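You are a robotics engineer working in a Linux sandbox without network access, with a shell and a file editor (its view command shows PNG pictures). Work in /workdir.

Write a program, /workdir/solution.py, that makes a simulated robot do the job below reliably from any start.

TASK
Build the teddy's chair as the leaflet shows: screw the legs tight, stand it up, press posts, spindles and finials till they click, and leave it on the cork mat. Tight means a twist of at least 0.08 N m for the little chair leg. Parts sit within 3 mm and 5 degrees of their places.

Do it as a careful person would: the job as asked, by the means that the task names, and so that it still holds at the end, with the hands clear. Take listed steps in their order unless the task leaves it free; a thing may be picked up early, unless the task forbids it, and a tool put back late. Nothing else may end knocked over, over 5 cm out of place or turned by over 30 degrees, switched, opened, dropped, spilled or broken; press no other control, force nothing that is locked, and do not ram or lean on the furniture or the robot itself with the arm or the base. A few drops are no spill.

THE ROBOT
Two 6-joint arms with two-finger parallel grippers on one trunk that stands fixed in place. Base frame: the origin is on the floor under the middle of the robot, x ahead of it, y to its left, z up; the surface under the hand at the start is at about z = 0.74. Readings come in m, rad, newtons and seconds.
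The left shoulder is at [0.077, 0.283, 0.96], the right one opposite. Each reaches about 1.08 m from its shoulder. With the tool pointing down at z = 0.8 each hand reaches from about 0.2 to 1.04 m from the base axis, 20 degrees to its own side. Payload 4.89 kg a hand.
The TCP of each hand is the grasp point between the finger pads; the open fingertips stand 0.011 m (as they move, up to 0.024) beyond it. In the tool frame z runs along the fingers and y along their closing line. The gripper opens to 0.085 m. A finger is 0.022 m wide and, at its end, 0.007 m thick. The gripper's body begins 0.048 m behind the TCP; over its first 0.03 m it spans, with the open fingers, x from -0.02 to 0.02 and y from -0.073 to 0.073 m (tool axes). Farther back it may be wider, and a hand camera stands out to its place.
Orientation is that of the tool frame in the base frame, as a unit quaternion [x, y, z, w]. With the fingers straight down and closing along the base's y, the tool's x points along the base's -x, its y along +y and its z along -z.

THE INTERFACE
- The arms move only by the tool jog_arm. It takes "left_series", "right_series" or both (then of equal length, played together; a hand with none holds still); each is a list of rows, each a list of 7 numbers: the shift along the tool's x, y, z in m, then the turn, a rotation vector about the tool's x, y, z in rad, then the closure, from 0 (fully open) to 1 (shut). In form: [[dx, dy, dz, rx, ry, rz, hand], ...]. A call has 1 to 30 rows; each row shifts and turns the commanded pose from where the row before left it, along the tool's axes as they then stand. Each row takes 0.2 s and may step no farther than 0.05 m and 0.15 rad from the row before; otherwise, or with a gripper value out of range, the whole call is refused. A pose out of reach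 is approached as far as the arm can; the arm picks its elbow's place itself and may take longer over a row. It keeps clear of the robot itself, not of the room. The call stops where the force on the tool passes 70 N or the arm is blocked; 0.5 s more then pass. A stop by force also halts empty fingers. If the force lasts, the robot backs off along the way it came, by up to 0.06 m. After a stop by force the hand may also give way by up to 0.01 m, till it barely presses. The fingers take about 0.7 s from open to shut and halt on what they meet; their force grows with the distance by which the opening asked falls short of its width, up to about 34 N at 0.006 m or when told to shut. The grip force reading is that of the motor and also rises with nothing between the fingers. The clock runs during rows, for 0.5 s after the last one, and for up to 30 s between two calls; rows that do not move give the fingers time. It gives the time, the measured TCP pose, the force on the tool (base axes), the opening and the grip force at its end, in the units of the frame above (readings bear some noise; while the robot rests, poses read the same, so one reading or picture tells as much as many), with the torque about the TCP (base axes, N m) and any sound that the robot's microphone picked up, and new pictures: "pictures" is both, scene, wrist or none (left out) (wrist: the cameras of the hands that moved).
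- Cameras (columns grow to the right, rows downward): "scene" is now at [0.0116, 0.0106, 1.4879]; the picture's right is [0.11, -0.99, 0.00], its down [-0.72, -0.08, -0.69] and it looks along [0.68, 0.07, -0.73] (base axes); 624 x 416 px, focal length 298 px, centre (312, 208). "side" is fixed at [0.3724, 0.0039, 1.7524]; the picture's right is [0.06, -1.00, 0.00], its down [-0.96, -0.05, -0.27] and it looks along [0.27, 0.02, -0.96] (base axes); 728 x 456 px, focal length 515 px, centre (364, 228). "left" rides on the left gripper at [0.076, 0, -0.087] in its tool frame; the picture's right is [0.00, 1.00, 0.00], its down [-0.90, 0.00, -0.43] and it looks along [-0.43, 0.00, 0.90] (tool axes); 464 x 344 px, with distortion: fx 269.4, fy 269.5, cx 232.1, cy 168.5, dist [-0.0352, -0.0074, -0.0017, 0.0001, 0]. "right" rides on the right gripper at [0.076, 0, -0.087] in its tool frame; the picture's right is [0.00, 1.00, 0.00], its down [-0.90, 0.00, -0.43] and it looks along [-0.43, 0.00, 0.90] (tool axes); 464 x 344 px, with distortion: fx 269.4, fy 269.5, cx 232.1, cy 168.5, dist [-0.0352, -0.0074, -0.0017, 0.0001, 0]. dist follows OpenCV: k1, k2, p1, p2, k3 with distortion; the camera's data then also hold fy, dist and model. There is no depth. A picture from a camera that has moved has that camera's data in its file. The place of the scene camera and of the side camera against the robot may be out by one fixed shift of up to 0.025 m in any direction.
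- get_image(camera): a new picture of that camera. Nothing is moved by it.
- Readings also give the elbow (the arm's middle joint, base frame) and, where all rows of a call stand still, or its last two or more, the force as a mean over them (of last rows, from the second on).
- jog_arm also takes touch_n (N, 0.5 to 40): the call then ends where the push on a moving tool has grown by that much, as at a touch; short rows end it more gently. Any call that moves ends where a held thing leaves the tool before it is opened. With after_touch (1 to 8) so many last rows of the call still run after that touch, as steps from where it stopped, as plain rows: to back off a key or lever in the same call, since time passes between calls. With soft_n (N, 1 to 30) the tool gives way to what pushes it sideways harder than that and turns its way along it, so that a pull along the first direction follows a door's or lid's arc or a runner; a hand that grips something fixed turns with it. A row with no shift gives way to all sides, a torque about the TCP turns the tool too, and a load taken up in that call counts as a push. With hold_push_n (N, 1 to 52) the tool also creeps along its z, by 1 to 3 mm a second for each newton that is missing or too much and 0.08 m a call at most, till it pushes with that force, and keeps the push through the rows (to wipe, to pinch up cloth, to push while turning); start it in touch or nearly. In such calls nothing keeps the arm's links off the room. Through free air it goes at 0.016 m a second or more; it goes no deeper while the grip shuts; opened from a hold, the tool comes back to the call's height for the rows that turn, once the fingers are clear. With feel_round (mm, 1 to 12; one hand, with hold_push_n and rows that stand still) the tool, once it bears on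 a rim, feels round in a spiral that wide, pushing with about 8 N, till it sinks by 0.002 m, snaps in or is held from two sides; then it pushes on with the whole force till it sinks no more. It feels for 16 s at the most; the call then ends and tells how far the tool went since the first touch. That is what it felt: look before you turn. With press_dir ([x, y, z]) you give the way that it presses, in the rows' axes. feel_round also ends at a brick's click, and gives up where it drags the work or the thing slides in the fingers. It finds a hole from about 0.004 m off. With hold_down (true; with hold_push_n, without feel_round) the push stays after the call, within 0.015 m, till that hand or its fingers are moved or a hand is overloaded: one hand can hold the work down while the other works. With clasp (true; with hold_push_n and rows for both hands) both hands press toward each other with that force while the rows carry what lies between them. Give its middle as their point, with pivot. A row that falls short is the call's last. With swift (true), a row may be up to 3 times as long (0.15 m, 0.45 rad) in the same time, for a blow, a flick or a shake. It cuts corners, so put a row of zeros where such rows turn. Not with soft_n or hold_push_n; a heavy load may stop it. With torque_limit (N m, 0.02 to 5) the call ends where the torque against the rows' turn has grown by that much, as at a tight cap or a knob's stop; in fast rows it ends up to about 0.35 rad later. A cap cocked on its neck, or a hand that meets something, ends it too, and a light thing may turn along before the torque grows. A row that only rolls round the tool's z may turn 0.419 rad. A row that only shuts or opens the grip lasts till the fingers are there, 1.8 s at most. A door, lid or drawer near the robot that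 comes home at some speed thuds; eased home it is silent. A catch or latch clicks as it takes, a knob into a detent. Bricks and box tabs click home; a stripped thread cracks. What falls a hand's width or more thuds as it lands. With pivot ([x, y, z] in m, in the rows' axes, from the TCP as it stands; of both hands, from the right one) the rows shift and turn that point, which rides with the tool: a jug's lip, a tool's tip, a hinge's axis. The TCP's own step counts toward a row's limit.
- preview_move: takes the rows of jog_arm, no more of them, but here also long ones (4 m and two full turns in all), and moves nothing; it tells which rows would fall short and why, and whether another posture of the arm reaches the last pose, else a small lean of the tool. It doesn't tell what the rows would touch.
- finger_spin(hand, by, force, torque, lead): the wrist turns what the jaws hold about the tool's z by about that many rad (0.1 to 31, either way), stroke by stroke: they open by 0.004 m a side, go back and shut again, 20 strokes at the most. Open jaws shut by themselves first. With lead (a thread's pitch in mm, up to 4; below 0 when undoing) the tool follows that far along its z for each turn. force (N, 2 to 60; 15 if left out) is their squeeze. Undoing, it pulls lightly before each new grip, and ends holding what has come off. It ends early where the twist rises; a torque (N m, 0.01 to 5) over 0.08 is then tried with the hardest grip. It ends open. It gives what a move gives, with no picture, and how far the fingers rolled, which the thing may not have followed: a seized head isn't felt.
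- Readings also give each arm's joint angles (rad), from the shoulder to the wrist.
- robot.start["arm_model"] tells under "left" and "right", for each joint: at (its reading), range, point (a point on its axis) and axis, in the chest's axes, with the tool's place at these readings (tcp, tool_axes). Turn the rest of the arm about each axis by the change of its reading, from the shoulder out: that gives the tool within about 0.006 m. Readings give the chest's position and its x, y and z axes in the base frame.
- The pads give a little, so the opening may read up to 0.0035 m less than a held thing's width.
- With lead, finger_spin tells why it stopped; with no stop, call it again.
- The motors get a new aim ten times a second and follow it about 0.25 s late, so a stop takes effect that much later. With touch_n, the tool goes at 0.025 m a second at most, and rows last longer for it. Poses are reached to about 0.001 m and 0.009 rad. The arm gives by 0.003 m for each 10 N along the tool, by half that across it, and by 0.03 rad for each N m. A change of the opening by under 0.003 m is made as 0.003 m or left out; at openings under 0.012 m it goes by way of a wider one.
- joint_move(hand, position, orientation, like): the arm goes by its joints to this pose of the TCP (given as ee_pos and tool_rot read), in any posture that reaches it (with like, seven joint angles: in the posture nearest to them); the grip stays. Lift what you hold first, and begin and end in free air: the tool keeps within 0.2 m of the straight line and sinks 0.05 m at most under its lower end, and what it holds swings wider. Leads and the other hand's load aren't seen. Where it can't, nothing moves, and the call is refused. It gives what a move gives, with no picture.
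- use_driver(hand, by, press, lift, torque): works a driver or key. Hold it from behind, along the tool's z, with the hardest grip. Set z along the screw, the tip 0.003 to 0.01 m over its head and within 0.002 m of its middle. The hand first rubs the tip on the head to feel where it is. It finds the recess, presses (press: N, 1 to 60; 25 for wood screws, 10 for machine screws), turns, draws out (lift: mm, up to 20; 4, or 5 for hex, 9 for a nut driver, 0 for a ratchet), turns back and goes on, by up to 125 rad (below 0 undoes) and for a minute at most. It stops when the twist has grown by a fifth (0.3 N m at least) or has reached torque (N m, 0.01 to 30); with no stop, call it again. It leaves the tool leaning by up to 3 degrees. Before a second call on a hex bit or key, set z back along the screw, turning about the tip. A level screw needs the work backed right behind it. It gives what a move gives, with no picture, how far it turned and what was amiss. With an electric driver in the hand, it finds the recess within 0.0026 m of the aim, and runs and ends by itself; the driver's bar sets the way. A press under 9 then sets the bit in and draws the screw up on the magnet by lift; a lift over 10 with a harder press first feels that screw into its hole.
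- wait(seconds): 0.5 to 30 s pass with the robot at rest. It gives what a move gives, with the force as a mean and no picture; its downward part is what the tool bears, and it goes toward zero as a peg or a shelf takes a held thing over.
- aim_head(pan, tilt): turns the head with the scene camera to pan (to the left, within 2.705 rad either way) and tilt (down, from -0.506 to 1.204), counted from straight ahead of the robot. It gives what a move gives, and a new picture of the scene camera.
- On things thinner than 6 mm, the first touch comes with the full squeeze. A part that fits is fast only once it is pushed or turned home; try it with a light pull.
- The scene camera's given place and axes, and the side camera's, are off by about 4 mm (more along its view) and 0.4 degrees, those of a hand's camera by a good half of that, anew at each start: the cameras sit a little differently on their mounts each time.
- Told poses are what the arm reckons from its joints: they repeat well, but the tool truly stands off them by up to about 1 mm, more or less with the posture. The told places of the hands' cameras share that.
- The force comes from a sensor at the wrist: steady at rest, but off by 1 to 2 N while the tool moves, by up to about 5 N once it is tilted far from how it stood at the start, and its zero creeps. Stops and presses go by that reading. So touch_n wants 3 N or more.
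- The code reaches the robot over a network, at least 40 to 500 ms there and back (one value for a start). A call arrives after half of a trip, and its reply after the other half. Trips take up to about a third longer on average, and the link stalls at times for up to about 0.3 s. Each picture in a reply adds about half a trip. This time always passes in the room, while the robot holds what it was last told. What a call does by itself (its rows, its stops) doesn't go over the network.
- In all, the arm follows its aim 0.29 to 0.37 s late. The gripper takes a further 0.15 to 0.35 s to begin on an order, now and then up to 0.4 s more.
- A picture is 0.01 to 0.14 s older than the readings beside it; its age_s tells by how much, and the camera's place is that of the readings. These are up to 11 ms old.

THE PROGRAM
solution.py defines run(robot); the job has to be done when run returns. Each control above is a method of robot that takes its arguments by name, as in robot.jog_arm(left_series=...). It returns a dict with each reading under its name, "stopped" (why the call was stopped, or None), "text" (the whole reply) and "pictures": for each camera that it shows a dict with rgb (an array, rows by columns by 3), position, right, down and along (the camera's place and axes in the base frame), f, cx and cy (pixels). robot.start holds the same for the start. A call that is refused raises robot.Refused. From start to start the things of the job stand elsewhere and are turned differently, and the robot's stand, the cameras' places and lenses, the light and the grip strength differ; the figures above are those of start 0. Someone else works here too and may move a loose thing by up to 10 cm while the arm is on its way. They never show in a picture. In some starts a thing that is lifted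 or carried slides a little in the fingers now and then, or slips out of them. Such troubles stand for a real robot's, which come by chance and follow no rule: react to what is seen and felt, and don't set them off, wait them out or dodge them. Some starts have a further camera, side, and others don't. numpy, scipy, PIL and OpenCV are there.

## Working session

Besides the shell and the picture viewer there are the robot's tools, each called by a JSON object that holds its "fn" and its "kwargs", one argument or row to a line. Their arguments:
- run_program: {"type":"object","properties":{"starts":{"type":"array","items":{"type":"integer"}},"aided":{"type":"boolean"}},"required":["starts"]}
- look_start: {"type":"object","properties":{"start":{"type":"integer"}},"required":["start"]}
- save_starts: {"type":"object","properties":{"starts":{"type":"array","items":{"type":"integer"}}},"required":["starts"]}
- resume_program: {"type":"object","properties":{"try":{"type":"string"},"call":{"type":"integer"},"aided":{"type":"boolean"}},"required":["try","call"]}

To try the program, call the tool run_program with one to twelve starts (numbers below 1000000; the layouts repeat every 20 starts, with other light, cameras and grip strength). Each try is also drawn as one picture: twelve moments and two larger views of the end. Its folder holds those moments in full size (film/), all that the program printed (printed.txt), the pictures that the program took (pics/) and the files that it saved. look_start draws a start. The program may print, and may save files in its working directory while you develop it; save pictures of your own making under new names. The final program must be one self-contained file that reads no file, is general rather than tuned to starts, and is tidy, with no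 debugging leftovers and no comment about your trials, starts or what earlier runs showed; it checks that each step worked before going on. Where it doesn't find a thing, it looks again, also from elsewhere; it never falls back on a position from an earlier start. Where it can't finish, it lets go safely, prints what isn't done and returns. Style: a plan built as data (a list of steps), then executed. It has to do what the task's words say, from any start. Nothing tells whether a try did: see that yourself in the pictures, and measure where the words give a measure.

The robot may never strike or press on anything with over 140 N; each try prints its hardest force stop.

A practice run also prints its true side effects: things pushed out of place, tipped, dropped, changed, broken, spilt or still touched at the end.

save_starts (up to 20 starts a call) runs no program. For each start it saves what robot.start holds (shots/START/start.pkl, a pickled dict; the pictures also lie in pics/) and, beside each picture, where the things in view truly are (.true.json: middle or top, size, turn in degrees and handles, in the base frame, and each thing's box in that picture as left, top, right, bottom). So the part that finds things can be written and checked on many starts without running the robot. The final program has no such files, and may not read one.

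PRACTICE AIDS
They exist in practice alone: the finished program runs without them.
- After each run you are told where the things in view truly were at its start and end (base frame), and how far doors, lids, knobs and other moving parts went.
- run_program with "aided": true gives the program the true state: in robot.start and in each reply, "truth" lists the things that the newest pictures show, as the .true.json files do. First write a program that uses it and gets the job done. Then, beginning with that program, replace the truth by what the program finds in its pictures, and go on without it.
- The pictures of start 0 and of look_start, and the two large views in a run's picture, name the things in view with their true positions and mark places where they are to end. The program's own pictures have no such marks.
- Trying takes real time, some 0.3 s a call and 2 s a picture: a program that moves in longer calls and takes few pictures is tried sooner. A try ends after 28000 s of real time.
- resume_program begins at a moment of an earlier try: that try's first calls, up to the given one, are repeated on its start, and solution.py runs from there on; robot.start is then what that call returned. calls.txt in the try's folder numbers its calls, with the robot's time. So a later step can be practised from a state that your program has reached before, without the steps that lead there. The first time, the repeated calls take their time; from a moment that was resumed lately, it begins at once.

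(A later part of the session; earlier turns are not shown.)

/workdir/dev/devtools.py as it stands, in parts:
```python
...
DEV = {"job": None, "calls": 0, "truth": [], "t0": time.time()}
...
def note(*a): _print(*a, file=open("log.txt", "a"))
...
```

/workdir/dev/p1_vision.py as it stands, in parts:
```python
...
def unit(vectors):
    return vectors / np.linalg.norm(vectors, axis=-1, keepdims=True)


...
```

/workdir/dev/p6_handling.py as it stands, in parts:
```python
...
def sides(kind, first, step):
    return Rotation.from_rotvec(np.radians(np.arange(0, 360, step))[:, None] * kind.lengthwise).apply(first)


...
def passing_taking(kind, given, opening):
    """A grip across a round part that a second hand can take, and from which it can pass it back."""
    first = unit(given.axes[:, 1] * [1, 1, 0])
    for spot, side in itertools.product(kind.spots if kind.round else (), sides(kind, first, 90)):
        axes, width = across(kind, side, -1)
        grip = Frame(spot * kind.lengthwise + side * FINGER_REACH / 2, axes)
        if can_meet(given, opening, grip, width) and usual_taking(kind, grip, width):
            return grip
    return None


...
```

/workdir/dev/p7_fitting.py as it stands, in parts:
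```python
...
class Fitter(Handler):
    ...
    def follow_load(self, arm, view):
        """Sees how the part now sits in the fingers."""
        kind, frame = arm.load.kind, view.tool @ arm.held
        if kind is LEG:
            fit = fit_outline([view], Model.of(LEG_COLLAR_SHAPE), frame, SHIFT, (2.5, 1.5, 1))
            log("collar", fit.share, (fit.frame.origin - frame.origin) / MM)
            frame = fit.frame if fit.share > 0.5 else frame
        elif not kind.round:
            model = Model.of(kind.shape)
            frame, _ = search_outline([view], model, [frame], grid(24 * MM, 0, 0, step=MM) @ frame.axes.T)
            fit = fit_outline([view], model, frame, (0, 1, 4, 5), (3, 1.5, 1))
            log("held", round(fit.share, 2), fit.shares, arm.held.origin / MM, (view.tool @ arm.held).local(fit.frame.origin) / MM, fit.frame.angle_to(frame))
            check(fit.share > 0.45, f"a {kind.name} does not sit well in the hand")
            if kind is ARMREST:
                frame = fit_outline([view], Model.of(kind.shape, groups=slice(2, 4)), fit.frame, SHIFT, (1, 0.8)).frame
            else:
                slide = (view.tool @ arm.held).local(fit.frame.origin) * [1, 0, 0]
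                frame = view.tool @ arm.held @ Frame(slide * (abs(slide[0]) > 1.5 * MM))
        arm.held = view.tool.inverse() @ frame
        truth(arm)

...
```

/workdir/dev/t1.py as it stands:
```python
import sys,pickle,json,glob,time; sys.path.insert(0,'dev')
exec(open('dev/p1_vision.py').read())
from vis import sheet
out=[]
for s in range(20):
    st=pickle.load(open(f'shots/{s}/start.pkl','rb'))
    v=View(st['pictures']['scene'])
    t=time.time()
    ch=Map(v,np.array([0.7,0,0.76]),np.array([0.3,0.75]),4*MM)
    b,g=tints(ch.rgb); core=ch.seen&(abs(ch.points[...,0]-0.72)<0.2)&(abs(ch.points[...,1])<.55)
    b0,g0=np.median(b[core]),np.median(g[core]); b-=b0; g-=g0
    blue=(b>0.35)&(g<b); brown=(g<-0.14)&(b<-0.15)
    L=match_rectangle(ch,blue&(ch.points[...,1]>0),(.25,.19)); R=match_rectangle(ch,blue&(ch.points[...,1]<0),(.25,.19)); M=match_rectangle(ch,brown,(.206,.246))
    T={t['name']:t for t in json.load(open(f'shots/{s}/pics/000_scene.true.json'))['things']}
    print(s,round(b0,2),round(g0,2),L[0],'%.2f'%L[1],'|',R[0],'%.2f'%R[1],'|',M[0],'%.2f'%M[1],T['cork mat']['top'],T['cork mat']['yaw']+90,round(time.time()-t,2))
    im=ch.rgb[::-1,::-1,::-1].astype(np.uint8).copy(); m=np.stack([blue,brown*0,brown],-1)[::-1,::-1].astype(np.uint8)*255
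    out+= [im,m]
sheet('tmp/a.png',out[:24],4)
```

```bash
cd /workdir && cat dev/devtools.py dev/off.py dev/build.sh dev/show.sh dev/views.py tmp/t1.py
```

```text
import pickle, time
np.set_printoptions(precision=2, suppress=True, linewidth=250, legacy="1.25")
DEV = {"job": None, "calls": 0, "truth": [], "t0": time.time()}
_print = print
def note(*a): _print(*a, file=open("log.txt", "a"))
def print(*a, **k):
    _print(*a, **k)
    if not k: note(*a)
def log(*a):
    j = DEV["job"]
    note(f"#{DEV['calls']} t={j.body.readings['time_s']}", *a)
def trace(*a):
    print(f"#{DEV['calls']}", *a, file=open("trace.txt", "a"))
def _c(t): return np.array(t.get("centre", t.get("top")))
def truth(arm=None, wide=False):
    j = DEV["job"]
    if "truth" not in j.body.robot.start: return
    if arm is not None:
        f = arm.tool @ arm.held; sh = arm.load.kind.shape
        c = f([0, 0, (sh.top + sh.bottom + (8 * MM if arm.load.kind is RAIL else 0)) / 2])
        near = [t for t in DEV["truth"] if np.linalg.norm(_c(t) - c) < 0.04 and t["name"].split()[-1] == arm.load.kind.name.split()[-1]]
        seat = [t for t in DEV["truth"] if "seat" in t["name"]]
        note("    TRUEHELD", [((_c(t) - c) @ arm.tool.axes / MM, t.get("tilt")) for t in near], "seat", [((_c(t) - j.seat.origin) / MM, round(wrap(t["yaw"] + 90 - j.seat.yaw, 180), 1), t.get("tilt")) for t in seat])
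        return
    r = j.body.do("get_image", camera="scene")
    c = j.seat.origin
    note("    TRUE", [(t["name"].split()[-1], [int(round(v*1000)) for v in _c(t)], t["yaw"], t.get("tilt")) for t in r["truth"] if wide or (np.hypot(*(_c(t)-c)[:2]) < 0.15 and (j.parts[-1].fitted or t["name"].split()[-1] in ("seat", "mat")))])
_do = Body.do
def _counted(self, control, **kw):
    DEV["calls"] += 1
    r = _do(self, control, **kw)
    if r.get("truth"): DEV["truth"] = r["truth"]
    for l in r["text"].split("\n"):
        if any(w in l.lower() for w in ("sound", "click", "thud", "crack", "heard", "slid", "left the")): log("TEXT", l[:200])
    return r
Body.do = _counted
_look = Arm.look
def _saved(self, *a, **k):
    v = _look(self, *a, **k)
    pickle.dump({"side": self.side, "picture": self.body.readings["pictures"][self.side], "tool": (self.tool.origin, self.tool.axes), "mount": (self.mount.origin, self.mount.axes), "opening": self.opening, "truth": DEV["truth"], "tag": DEV.get("tag"), "state": _state()}, open(f"v{DEV['calls']:04d}.pkl", "wb"))
    return v
Arm.look = _saved
def _plain(x):
    if isinstance(x, Frame): return ("F", x.origin.tolist(), x.axes.tolist())
    if isinstance(x, np.ndarray): return ("A", x.tolist())
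    if isinstance(x, Part): return ("P", DEV["job"].parts.index(x))
    if isinstance(x, dict): return {k: _plain(v) for k, v in x.items()}
    if isinstance(x, list): return [_plain(v) for v in x]
    if isinstance(x, (np.floating, np.integer, np.bool_)): return x.item()
    return x
def _back(x):
    if isinstance(x, tuple) and x and x[0] == "F": return Frame(x[1], x[2])
    if isinstance(x, tuple) and x and x[0] == "A": return np.array(x[1])
    if isinstance(x, tuple) and x and x[0] == "P": return DEV["job"].parts[x[1]]
    if isinstance(x, dict): return {k: _back(v) for k, v in x.items()}
    if isinstance(x, list): return [_back(v) for v in x]
    return x
def _true_of(part, near=None):
    j = DEV["job"]
    word = {"short post": "arm post"}.get(part.kind.name, part.kind.name)
    T = [t for t in DEV["truth"] if word in t["name"]]
    others = [j.frame_of(p)(p.kind.shape.centre) for p in j.parts if p.kind is part.kind and p is not part]
    return [t for t in T if all(np.linalg.norm(_c(t) - o) > 0.012 for o in others)]
def true_part(part, frame):
    c = frame(part.kind.shape.centre + UP * 4 * MM * (part.kind is RAIL))
    note("    TRUEPART", [((_c(t) - c) / MM, t["yaw"], t.get("tilt")) for t in _true_of(part) if np.linalg.norm(_c(t) - c) < 0.05], "mine", c / MM, frame.axes @ part.kind.lengthwise, round(frame.tilt))
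def dev_find(self, part):
    """all lookouts for the record, then the truth as the candidate"""
    seen = []
    if DEV.get("collect", True):
        for point, arm, place in self.lookouts():
            arm.aim_opening(FULL_OPENING); self.go(arm, place); DEV["tag"] = ("wide", self.parts.index(part)); arm.look(); DEV["tag"] = None
            seen += _true_of(part)
    self.body.do("get_image", camera="scene"); seen += _true_of(part)
    check(seen, "DEV: not in any view")
    t = seen[0]; kind = part.kind
    note("    TRUELOST", self.parts.index(part), t)
    if kind.round:
        tilt = t["tilt"] if kind is not LEG else 180 - t["tilt"]
        options = [Frame(axes=turn("z", t["yaw"] + a) @ turn("y", tilt)) for a in (0, 90, 180, 270)]
    else:
        options = [Frame(axes=turn("z", t["yaw"] + a) @ turn(ax, b * t["tilt"])) for a in (0, 90) for ax in "xy" for b in (1, -1)]
    options = [f.shifted(_c(t) - f(kind.shape.centre + UP * 4 * MM * (kind is RAIL))) for f in options]
    arm, places = self.vantages(part, options[0]); arm.aim_opening(FULL_OPENING); self.go(arm, places[0]); v = arm.look()
    return search_outline([v], Model.of(kind.shape), options, grid(2 * MM, 2 * MM, 0, step=MM))[0]
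_lay = Handler.lay_aside
def _laid(self, arm):
    DEV["laid"] = arm.load; _lay(self, arm)
Handler.lay_aside = _laid
_travel = Arm.travel
def _dropping(self, target, height):
    """DEV["drops"]: part index -> share of the way to the chair at which the hand lets go"""
    j = DEV["job"]; k = j.parts.index(self.load) if self.load else None
    if k not in DEV.get("drops", {}) or not self.holds_properly(): return _travel(self, target, height)
    share = DEV["drops"].pop(k); DEV["laid"] = None
    stops = [self.tool, self.within_reach(self.tool.at_height(height)), self.within_reach(target.at_height(height)), target]
    rows = sum((self.rows(a, b) for a, b in zip(stops, stops[1:])), [])
    n = min(len(rows), int(share * (len(rows) + 1)))
    opened = 1 - (self.opening + 0.012) / 0.085
    rows = (rows + [self.row()] * 4)[:n + 4]
    rows = rows[:max(n - 1, 0)] + [r[:6] + [opened] for r in rows[max(n - 1, 0):]]
    log("INJECT", k, share, n)
    for first in range(0, len(rows), 30): self.body.do("jog_arm", **{self.side + "_series": rows[first:first + 30]})
    self.body.do("jog_arm", **{self.side + "_series": [self.row()]})
    raise Trouble("DEV drop")
Arm.travel = _dropping
def _fields(o, skip): return {k: _plain(v) for k, v in vars(o).items() if k not in skip}
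def _state():
    j = DEV["job"]
    return {"job": _fields(j, ("body", "left", "right", "arms", "parts")), "left": _fields(j.left, ("body",)), "right": _fields(j.right, ("body",)),
            "parts": [_fields(p, ("kind", "slot", "home", "tray")) for p in j.parts]}
def _load(job, state):
    DEV["job"] = job
    for o, d in [(job, state["job"]), (job.left, state["left"]), (job.right, state["right"]), *zip(job.parts, state["parts"])]:
        for k, v in d.items(): setattr(o, k, _back(v))
def checkpoint(index):
    open(f"state_{DEV['calls']:04d}.txt", "w").write(repr((DEV["calls"], index, _state())))
def restore(job):
    DEV["job"] = job
    if "setup" in DEV: DEV["setup"](job)
    if STATE is None: return 0
    DEV["calls"], index, state = STATE
    _load(job, state)
    return index
# offline helpers
import sys,glob,pickle,time
sys.path.insert(0,'/workdir/dev')
exec(''.join(open(f).read() for f in sorted(glob.glob('/workdir/dev/p[1-3]*.py'))))
from vis import sheet, load, load0
np.set_printoptions(precision=2, suppress=True, linewidth=220)
def log(*a): print(*a)
MOUNT0={'left':Frame(CAMERA_PLACE+mm(-0.08,-0.63,0.09),CAMERA_AXES@Rotation.from_rotvec(np.radians([.22,.11,.24])).as_matrix()),
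        'right':Frame(CAMERA_PLACE+mm(.32,-.57,-1.5),CAMERA_AXES@Rotation.from_rotvec(np.radians([.14,.26,-.02])).as_matrix())}
def V(run,n,mount0=False):
    d=pickle.load(open(glob.glob(f'/workdir/runs/{run}/v{int(n):04d}.pkl')[0],'rb'))
    v=View(d['picture'],Frame(*d['tool']),MOUNT0[d['side']] if mount0 else Frame(*d['mount']),d['opening']); v.side=d['side']; v.n=n
    return v
def V0(f):
    p=load0('/workdir/runs/'+f); return View(p)
def draw(view,items,sc=3,box=None,flip=None):
    im=cv2.resize(np.clip(view.rgb[...,::-1],0,255).astype(np.uint8),None,fx=sc,fy=sc,interpolation=cv2.INTER_CUBIC)
    allp=[]
    for model,frame,*col in items:
        for e in model.outline(frame,view.camera.origin):
            P=frame(e.points); px=(view.project(P)+0.5)*sc-0.5; allp.append(px)
            for q,s in zip(px,view.shows(P)):
                cv2.circle(im,(int(q[0]*16),int(q[1]*16)),14,(col[0] if col else (0,255,0)) if s else (0,0,255),-1,cv2.LINE_AA,4)
    if box=='auto':
        a=np.concatenate(allp); lo=np.maximum(a.min(0)-40,0).astype(int); hi=(a.max(0)+40).astype(int); im=im[lo[1]:hi[1],lo[0]:hi[0]]
    if flip or (flip is None and view.tool is not None): im=im[::-1,::-1]
    return np.ascontiguousarray(im)

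def ortho(v,f,xr,yr,res=0.3,z=0):
    x,y=np.meshgrid(np.arange(*xr,res),np.arange(yr[1],yr[0],-res)); P=f(np.stack([x,y,0*x+z],-1)*MM)
    im=np.clip(v.colours(P)[...,::-1],0,255).astype(np.uint8).copy(); ov=im.copy()
    for g in range(int(np.ceil(xr[0]/10))*10,xr[1],10): u=int((g-xr[0])/res); cv2.line(ov,(u,0),(u,im.shape[0]),(255,255,0)); cv2.putText(im,str(g),(u-8,10),0,.3,(255,255,255))
    for g in range(int(np.ceil(yr[0]/10))*10,yr[1],10): u=int((yr[1]-g)/res); cv2.line(ov,(0,u),(im.shape[1],u),(255,255,0)); cv2.putText(im,str(g),(0,u+3),0,.3,(255,255,255))
    return cv2.addWeighted(im,.85,ov,.15,0)

def M(shape,*blinds): return Model([(shape,Frame())],blinds)
def at(h): return Frame([h[0],h[1],0])
def D(run,n): return pickle.load(open(glob.glob(f'/workdir/runs/{run}/v{int(n):04d}.pkl')[0],'rb'))
def F(x): return Frame(x[1],x[2])
def printed(run): return open((glob.glob(f'/workdir/runs/{run}/log.txt')+glob.glob(f'/workdir/runs/{run}/printed.txt'))[0]).read().split('\n')
def J(run,n):
    """a Job with the state saved in a view, for offline planning"""
    g=globals(); exec(''.join(open(f).read() for f in sorted(glob.glob('/workdir/dev/p[4-9]*.py'))),g)
    d=D(run,n)
    class R: pass
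    r=R(); r.start={'time_s':0}
    for s,sg in (('left',1),('right',-1)):
        r.start.update({s+'_gripper_width':0.085,s+'_ee_pos':[0.5,0.5*sg,1.08],s+'_tool_rot':[0,1,0,0]})
    j=Job(r)
    def back(x):
        if isinstance(x,tuple) and x and x[0]=='F': return Frame(x[1],x[2])
        if isinstance(x,tuple) and x and x[0]=='A': return np.array(x[1])
        if isinstance(x,tuple) and x and x[0]=='P': return j.parts[x[1]]
        if isinstance(x,dict): return {k:back(v) for k,v in x.items()}
        return x
    st=d['state']
    for o,dd in [(j,st['job']),(j.left,st['left']),(j.right,st['right']),*zip(j.parts,st['parts'])]:
        for k,v in dd.items(): setattr(o,k,back(v))
    return j
def true_part(*a): pass
def trace(*a): pass
#!/bin/bash
# build.sh [statefile] [tail.py]
cd /workdir
{ cat dev/p[0-9]*.py dev/devtools.py; if [ -n "$1" ]; then echo "STATE = $(cat $1)"; else echo "STATE = None"; fi; [ -n "$2" ] && cat $2; } > solution.py
python3 -m py_compile solution.py && echo built
#!/bin/bash
cd /workdir; d=${1:-$(ls -d runs/* | tail -1)}; echo $d; sed 's/array(//g; s/, tilt 0.00//g; s/np.float64//g; s/frame=//; s/ mm, / /g; s/  */ /g; s/; the commanded pose.*//' $d/log.txt | cut -c1-${2:-260}
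import sys,pickle,glob,cv2,numpy as np
# views.py out scale cols run n1 n2 ...
out,sc,cols,run=sys.argv[1],float(sys.argv[2]),int(sys.argv[3]),sys.argv[4]
sys.path.insert(0,'dev'); from vis import sheet
ims=[]
for n in sys.argv[5:]:
    d=pickle.load(open(glob.glob(f'runs/{run}/v{int(n):04d}.pkl')[0],'rb'))
    im=cv2.resize(np.ascontiguousarray(d['picture']['rgb'][::-1,::-1,::-1]),None,fx=sc,fy=sc,interpolation=cv2.INTER_CUBIC)
    cv2.putText(im,f"{n} {d['side']} w={d['opening']}",(5,im.shape[0]-8),0,0.5,(0,255,255),1); ims.append(im)
sheet(out,ims,cols)
exec(open('/workdir/dev/off.py').read())
j=J('019_start14',455)
for k,pos,head in ((12,(711,-182,746),-25),(5,(711,-182,748),100),(6,(700,-182,748),160),(0,(700,482,751),60),(14,(650,450,749),10),(13,(650,470,749),10),(9,(650,470,752.5),70),(12,(650,-100,750),80),(12,(650,-30,750),80)):
    p=j.parts[k]; old=(p.fitted,p.lost); p.fitted=False; p.lost=True; kind=p.kind
    ax=turn('z',head)@(turn('y',90) if kind.round else turn('x',90))
    f=Frame(axes=ax); f=f.shifted(mm(*pos)-f(kind.shape.centre))
    t=time.time(); arm,pl=j.vantages(p,f); print(kind.name,'vant',arm.side,pl,round(time.time()-t,1))
    t=time.time(); g=j.plan_grasp(p,f); print('  plan',round(time.time()-t,1))
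    if g:
        tg=taking_grip(kind,g.grip,g.opening-0.012); print("  take",tg and tg.origin/MM, detour(kind,g.grip,g.opening-0.012))
        if tg:
            g.arm.load=p; m=j.meeting_place(g.arm,g.grip,tg); print('  meet',m@g.grip,g.arm.posture(m@g.grip)[:2],j.other(g.arm).posture(m@tg)[:2]); g.arm.load=None
    p.fitted,p.lost=old
```

```bash
cd /workdir && nproc && free -g | head -2 && python3 -W error::RuntimeWarning tmp/t1.py 2>&1 | tail -30
```

```text
2
               total        used        free      shared  buff/cache   available
Mem:               3           0           3           0           0           3
back post vant right [[ 702.6 -196.6  825.9] mm, yaw 60.00, tilt 155.00, [ 705.6 -191.4  827. ] mm, yaw -120.00, tilt 175.00] 2.0
grasp 5.3 right [-18.5   0.   52. ] [ 1. -0.  0.] [-0.  0.  0.] (np.float64(91.4860031586784), np.float64(0.2356004129437086))
  plan 5.1
  take [ 0.  0. 97.] 3
  meet [ 683.2  266.  1127.6] mm, yaw 90.00, tilt 135.00 (np.float64(50.174319341951524), np.float64(0.04948682294112128)) (np.float64(-113.88495516590966), np.float64(0.17137416774063352))
short post vant right [[ 703.8 -175.5  801.1] mm, yaw 60.00, tilt 155.00, [ 700.  -221.9  783.9] mm, yaw -90.00, tilt 165.00] 3.1
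grasp 5.5 right [-18.5   0.    0. ] [ 1. -0.  0.] [-0.  0.  0.] (np.float64(-28.495882091489527), np.float64(0.22139667458288992))
  plan 4.7
  take [ 0.  0. 42.] 3
  meet [ 683.2  267.1 1128.7] mm, yaw -90.00, tilt 135.00 (np.float64(-129.8993068877321), np.float64(0.04844241367988544)) (np.float64(-113.76208224477384), np.float64(0.17220929654734807))
leg vant left [[738.8 482.  800.9] mm, yaw -0.00, tilt 165.00, [702.  480.8 814.2] mm, yaw 150.00, tilt 155.00] 0.3
grasp 4.8 left [-16.5   0.   42. ] [ 1. -0.  0.] [0. 0. 0.] (np.float64(-135.91471221957082), np.float64(0.2936763949435872))
  plan 8.7
  take [ 0.  0. 85.] 3
  meet [ 683.2  309.5 1127.6] mm, yaw 90.00, tilt 135.00 (np.float64(66.27891772386963), np.float64(0.18267040949441737)) (np.float64(50.07618909895218), np.float64(0.04128718531314146))
finial vant left [[684.6 470.  784.9] mm, yaw 30.00, tilt 165.00, [650.  442.5 802.1] mm, yaw -90.00, tilt 155.00] 0.3
grasp 4.8 left [-16.5   0.   -6. ] [ 1. -0.  0.] [0. 0. 0.] (np.float64(-5.498712982142416), np.float64(0.3561495529449732))
  plan 1.1
  take [ 0.   0.  35.5] 3
  meet [ 683.2  309.  1128.2] mm, yaw -90.00, tilt 135.00 (np.float64(-113.65954273395427), np.float64(0.1824629270587823)) (np.float64(50.03946871409924), np.float64(0.04118432052852661))
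top rail vant left [[680.9 487.9 837.9] mm, yaw 30.00, tilt 165.00, [650.  499.8 840.1] mm, yaw -90.00, tilt 155.00] 0.3
Traceback (most recent call last):
  File "/workdir/tmp/t1.py", line 8, in <module>
    t=time.time(); g=j.plan_grasp(p,f); print('  plan',round(time.time()-t,1))
                     ~~~~~~~~~~~~^^^^^
  File "<string>", line 565, in plan_grasp
  File "<string>", line 430, in detour
  File "<string>", line 413, in passing_taking
  File "<string>", line 35, in unit
RuntimeWarning: invalid value encountered in divide
```

```bash
cd /workdir && python3 - <<'E'
import re
p='dev/p6_handling.py'; s=open(p).read()
s=s.replace('''    first = unit(given.axes[:, 1] * [1, 1, 0])
    for spot, side in itertools.product(kind.spots if kind.round else (), sides(kind, first, 90)):
''','''    if not kind.round:
        return None
    for spot, side in itertools.product(kind.spots, sides(kind, unit(given.axes[:, 1] * [1, 1, 0]), 90)):
''')
open(p,'w').write(s)
E
python3 -W error::RuntimeWarning tmp/t1.py 2>&1 | tail -12
ls runs/019_start10/state_*; echo 'DEV["drops"] = {4: 0.55}; DEV["last"] = 11; DEV["collect"]=False' > tmp/tail.py; bash dev/build.sh runs/019_start10/state_0252.txt tmp/tail.py; head -c 300 runs/019_start10/state_0252.txt
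```

```text
  plan 2.0
  take [ 0.  0. 28.] 3
  meet [ 665.4  306.8 1137.5] mm, yaw -20.00, tilt 135.00 (np.float64(-44.82736306152212), np.float64(0.1242200303196922)) (np.float64(118.06844023340867), np.float64(0.06242272978535446))
armrest vant left [[689.3 470.  796.7] mm, yaw -0.00, tilt 165.00, [648.6 470.8 811.6] mm, yaw 150.00, tilt 155.00] 0.3
grasp 4.7 left [-50.  14.   5.] [ 0. -1.  0.] [0. 0. 0.] (np.float64(-123.10908579357276), np.float64(0.35578967131254485))
  plan 3.6
  take [ 0.  0. 22.] 3
  meet [ 663.4  307.3 1135.9] mm, yaw 160.00, tilt 135.00 (np.float64(135.07872067624714), np.float64(0.12663054814034336)) (np.float64(118.16329160409617), np.float64(0.06081884715361652))
spindle vant right [[ 588.3 -206.9  936.4] mm, yaw 60.00, tilt 155.00, [ 688.8 -167.2  889.7] mm, yaw 120.00, tilt 155.00] 3.6
  plan 4.2
spindle vant left [[526.6 -30.  936.4] mm, yaw -0.00, tilt 155.00, [756.9  31.7 936.4] mm, yaw -150.00, tilt 155.00] 3.6
  plan 4.5
runs/019_start10/state_0003.txt
runs/019_start10/state_0016.txt
runs/019_start10/state_0018.txt
runs/019_start10/state_0032.txt
runs/019_start10/state_0034.txt
runs/019_start10/state_0078.txt
runs/019_start10/state_0129.txt
runs/019_start10/state_0173.txt
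runs/019_start10/state_0220.txt
runs/019_start10/state_0252.txt
runs/019_start10/state_0273.txt
runs/019_start10/state_0293.txt
runs/019_start10/state_0311.txt
runs/019_start10/state_0329.txt
runs/019_start10/state_0367.txt
runs/019_start10/state_0409.txt
runs/019_start10/state_0426.txt
runs/019_start10/state_0444.txt
runs/019_start10/state_0462.txt
runs/019_start10/state_0479.txt
runs/019_start10/state_0498.txt
runs/019_start10/state_0514.txt
runs/019_start10/state_0520.txt
built
(252, 11, {'job': {'trays': {'left': ('F', [0.7702330592738709, 0.29465838069909195, 0.76], [[0.9919967434039366, -0.1262634589894651, 0.0], [0.12626345898946506, 0.9919967434039364, 0.0], [0.0, 0.0, 0.9999999999999996]]), 'right': ('F', [0.7692901711885155, -0.35436689797553045, 0.76], [[0.99999674
```

{"fn": "resume_program", "kwargs": {
  "try": "019_start10",
  "call": 252,
  "aided": true
}}

```text
start 10: the program ran to its end; ended at 679 s after 65 calls; force stops 0; side effects: none; picture: runs/021_start10/film.png
truly, at the start (base frame, m): cork mat top [0.743, -0.044, 0.744], turned -90.0 degrees; little chair seat middle [0.743, -0.044, 0.753], turned 90.0 degrees; armrest middle [0.825, 0.232, 0.773], turned -83.0 degrees; armrest middle [0.724, 0.308, 0.773], turned 7.0 degrees; top rail middle [0.68, -0.355, 0.777], turned -90.0 degrees; little chair leg middle [0.848, 0.36, 0.818], turned -83.0 degrees; little chair leg middle [0.857, 0.295, 0.818], turned -83.0 degrees; little chair leg middle [0.784, 0.351, 0.818], turned -83.0 degrees; little chair leg middle [0.792, 0.287, 0.818], turned -83.0 degrees; back post middle [0.86, -0.295, 0.824], turned -90.0 degrees; back post middle [0.86, -0.415, 0.824], turned -90.0 degrees; short arm post middle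 [0.745, -0.295, 0.789], turned -90.0 degrees; short arm post middle [0.745, -0.415, 0.789], turned -90.0 degrees; back spindle middle [0.803, -0.295, 0.821], turned -90.0 degrees; back spindle middle [0.83, -0.355, 0.821], turned -90.0 degrees; back spindle middle [0.803, -0.415, 0.821], turned -90.0 degrees
truly, at the end (base frame, m): cork mat top [0.744, -0.044, 0.744], turned -90.0 degrees; little chair seat middle [0.747, -0.029, 0.878], turned 72.0 degrees; armrest middle [0.825, 0.232, 0.773], turned -83.0 degrees; armrest middle [0.724, 0.308, 0.773], turned 7.0 degrees; top rail middle [0.68, -0.355, 0.777], turned -90.0 degrees; little chair leg middle [0.722, 0.03, 0.811], turned -125.0 degrees; little chair leg middle [0.771, -0.088, 0.811], turned -130.0 degrees; little chair leg middle [0.802, 0.004, 0.811], turned -123.0 degrees; little chair leg middle [0.692, -0.061, 0.811], turned -111.0 degrees; back post middle [0.712, 0.052, 0.951], turned 165.0 degrees; back post middle [0.86, -0.415, 0.824], turned -90.0 degrees; short arm post middle [0.745, -0.295, 0.789], turned -90.0 degrees; short arm post middle [0.745, -0.415, 0.789], turned -90.0 degrees; back spindle middle [0.803, -0.295, 0.821], turned -90.0 degrees; back spindle middle [0.83, -0.355, 0.821], turned -90.0 degrees; back spindle middle [0.803, -0.415, 0.821], turned -90.0 degrees
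press in part 5 (back post): DEV drop
```

```bash
cd /workdir && bash dev/show.sh runs/021_start10 220
```

```text
runs/021_start10
#252 t=524.1 STEP 11 press in part 5 (back post)
#254 t=527.3 tray 1.0 [ 0.21 -0.52 0. ]
#254 t=527.3 part back post 0.78 [-0.17 -0.03 0. ] 0.0
#258 t=535.7 grip 0.0115
#259 t=537.5 INJECT 4 0.55 8
#260 t=540.7 TEXT heard: thud
press in part 5 (back post): DEV drop
#261 t=542.0 TROUBLE
 TRUE [('mat', [744, -44, 744], -90.0, None), ('seat', [746, -29, 878], 72.0, 0), ('armrest', [825, 232, 773], -83.0, 0), ('armrest', [724, 308, 773], 7.0, 0), ('rail', [680, -355, 777], -90.0, 0), ('leg', [721, 30, 811]
 TRUELOST 4 {'name': 'back post', 'centre': [0.708, -0.123, 0.753], 'size': [0.016, 0.016, 0.151], 'yaw': -96.0, 'tilt': 90, 'foot_top_z': [0.744, 0.761]}
#273 t=565.8 freely [(1.73, 0.93), (0.86, 0.34)]
#273 t=565.8 closely right Fit([ 771.2 -129.7 752.8] yaw 173.87, tilt 90.06, share=0.9252336448598131, shares=[0.93]))
 TRUEPART [([ 0.46, -0.12, 0.29]), -96.0, 90)] mine [ 707.54 -122.88 752.71] [-0.99 0.11 -0. ] 90
#273 t=565.8 grasp 11.3 left [ 18.68 -2.01 124.8 ] [-0.86 0.09 -0.5 ] [-39.77 4.27 -0.04] (28.148247425304543, 0.21669659175971911)
#279 t=592.2 grip 0.0115 [ 0.54 -0.12 -0.33]
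#286 t=613.4 examined 0.8 [ 0.2 -0.61 -0.29] 0.5346042486890369
 TRUEPART [([ 0.08, 0.99, -0.73]), 92.0, 69)] mine [ 776.92 292.01 1001.73] [0.87 0.34 0.36] 69
#291 t=622.4 taken 0.0163 [ 0.5 0.6 -0.2] [-2.5 -1.5 -2. ]
#299 t=642.6 examined 0.82 [-0.76 -0.15 0.12] 0.5929243538623076
 TRUEPART [([ 0.55, 0.11, -0.07]), 95.0, 46)] mine [ 770.45 309.89 1015.07] [0. 0.71 0.7 ] 46
#303 t=652.7 taken 0.0115 [-2.7 -0.9 -2. ] [ 0.6 0.4 -0.1]
#308 t=664.5 seat 0.92 [745.7 -28.5 887. ] yaw 161.50 [0.11 0.23 0. ]
 TRUEHELD [([-0.66, 0.52, -0.58]), 0)] seat [([ 0.31, -0.51, -9. ]), 0.5, 0)]
#311 t=670.8 touch True [0.16 0.4 1.02]
#312 t=672.8 TEXT heard: snap
#312 t=672.8 push 13 [712.2 52.6 984.9] [-1.6 0.1 13.3]
```

View /workdir/runs/021_start10/film.png

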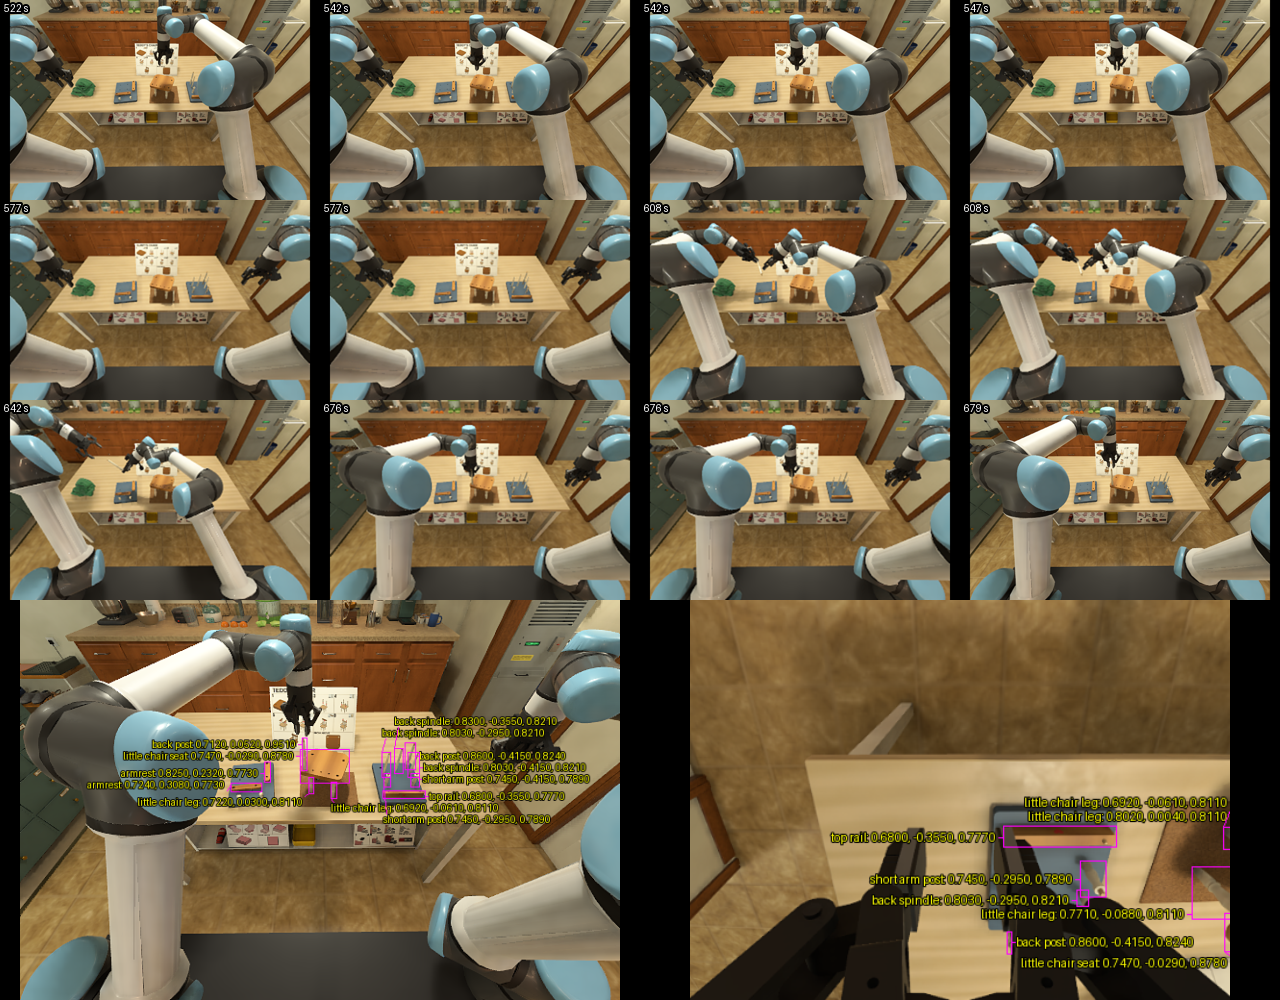

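```bash
cd /workdir && cat > tmp/tail.py <<'E'
def _setup(job):
    import zlib
    seed = zlib.crc32(np.asarray(job.body.robot.start["pictures"]["scene"]["rgb"]).tobytes()) + 1
    rng = np.random.default_rng(seed)
    DEV["drops"] = {int(k): float(rng.uniform(0.05, 0.95)) for k in rng.choice(16, 4, replace=False)}
    note("DROPS", DEV["drops"])
DEV["setup"] = _setup
E
bash dev/build.sh "" tmp/tail.py
```

```text
built
```

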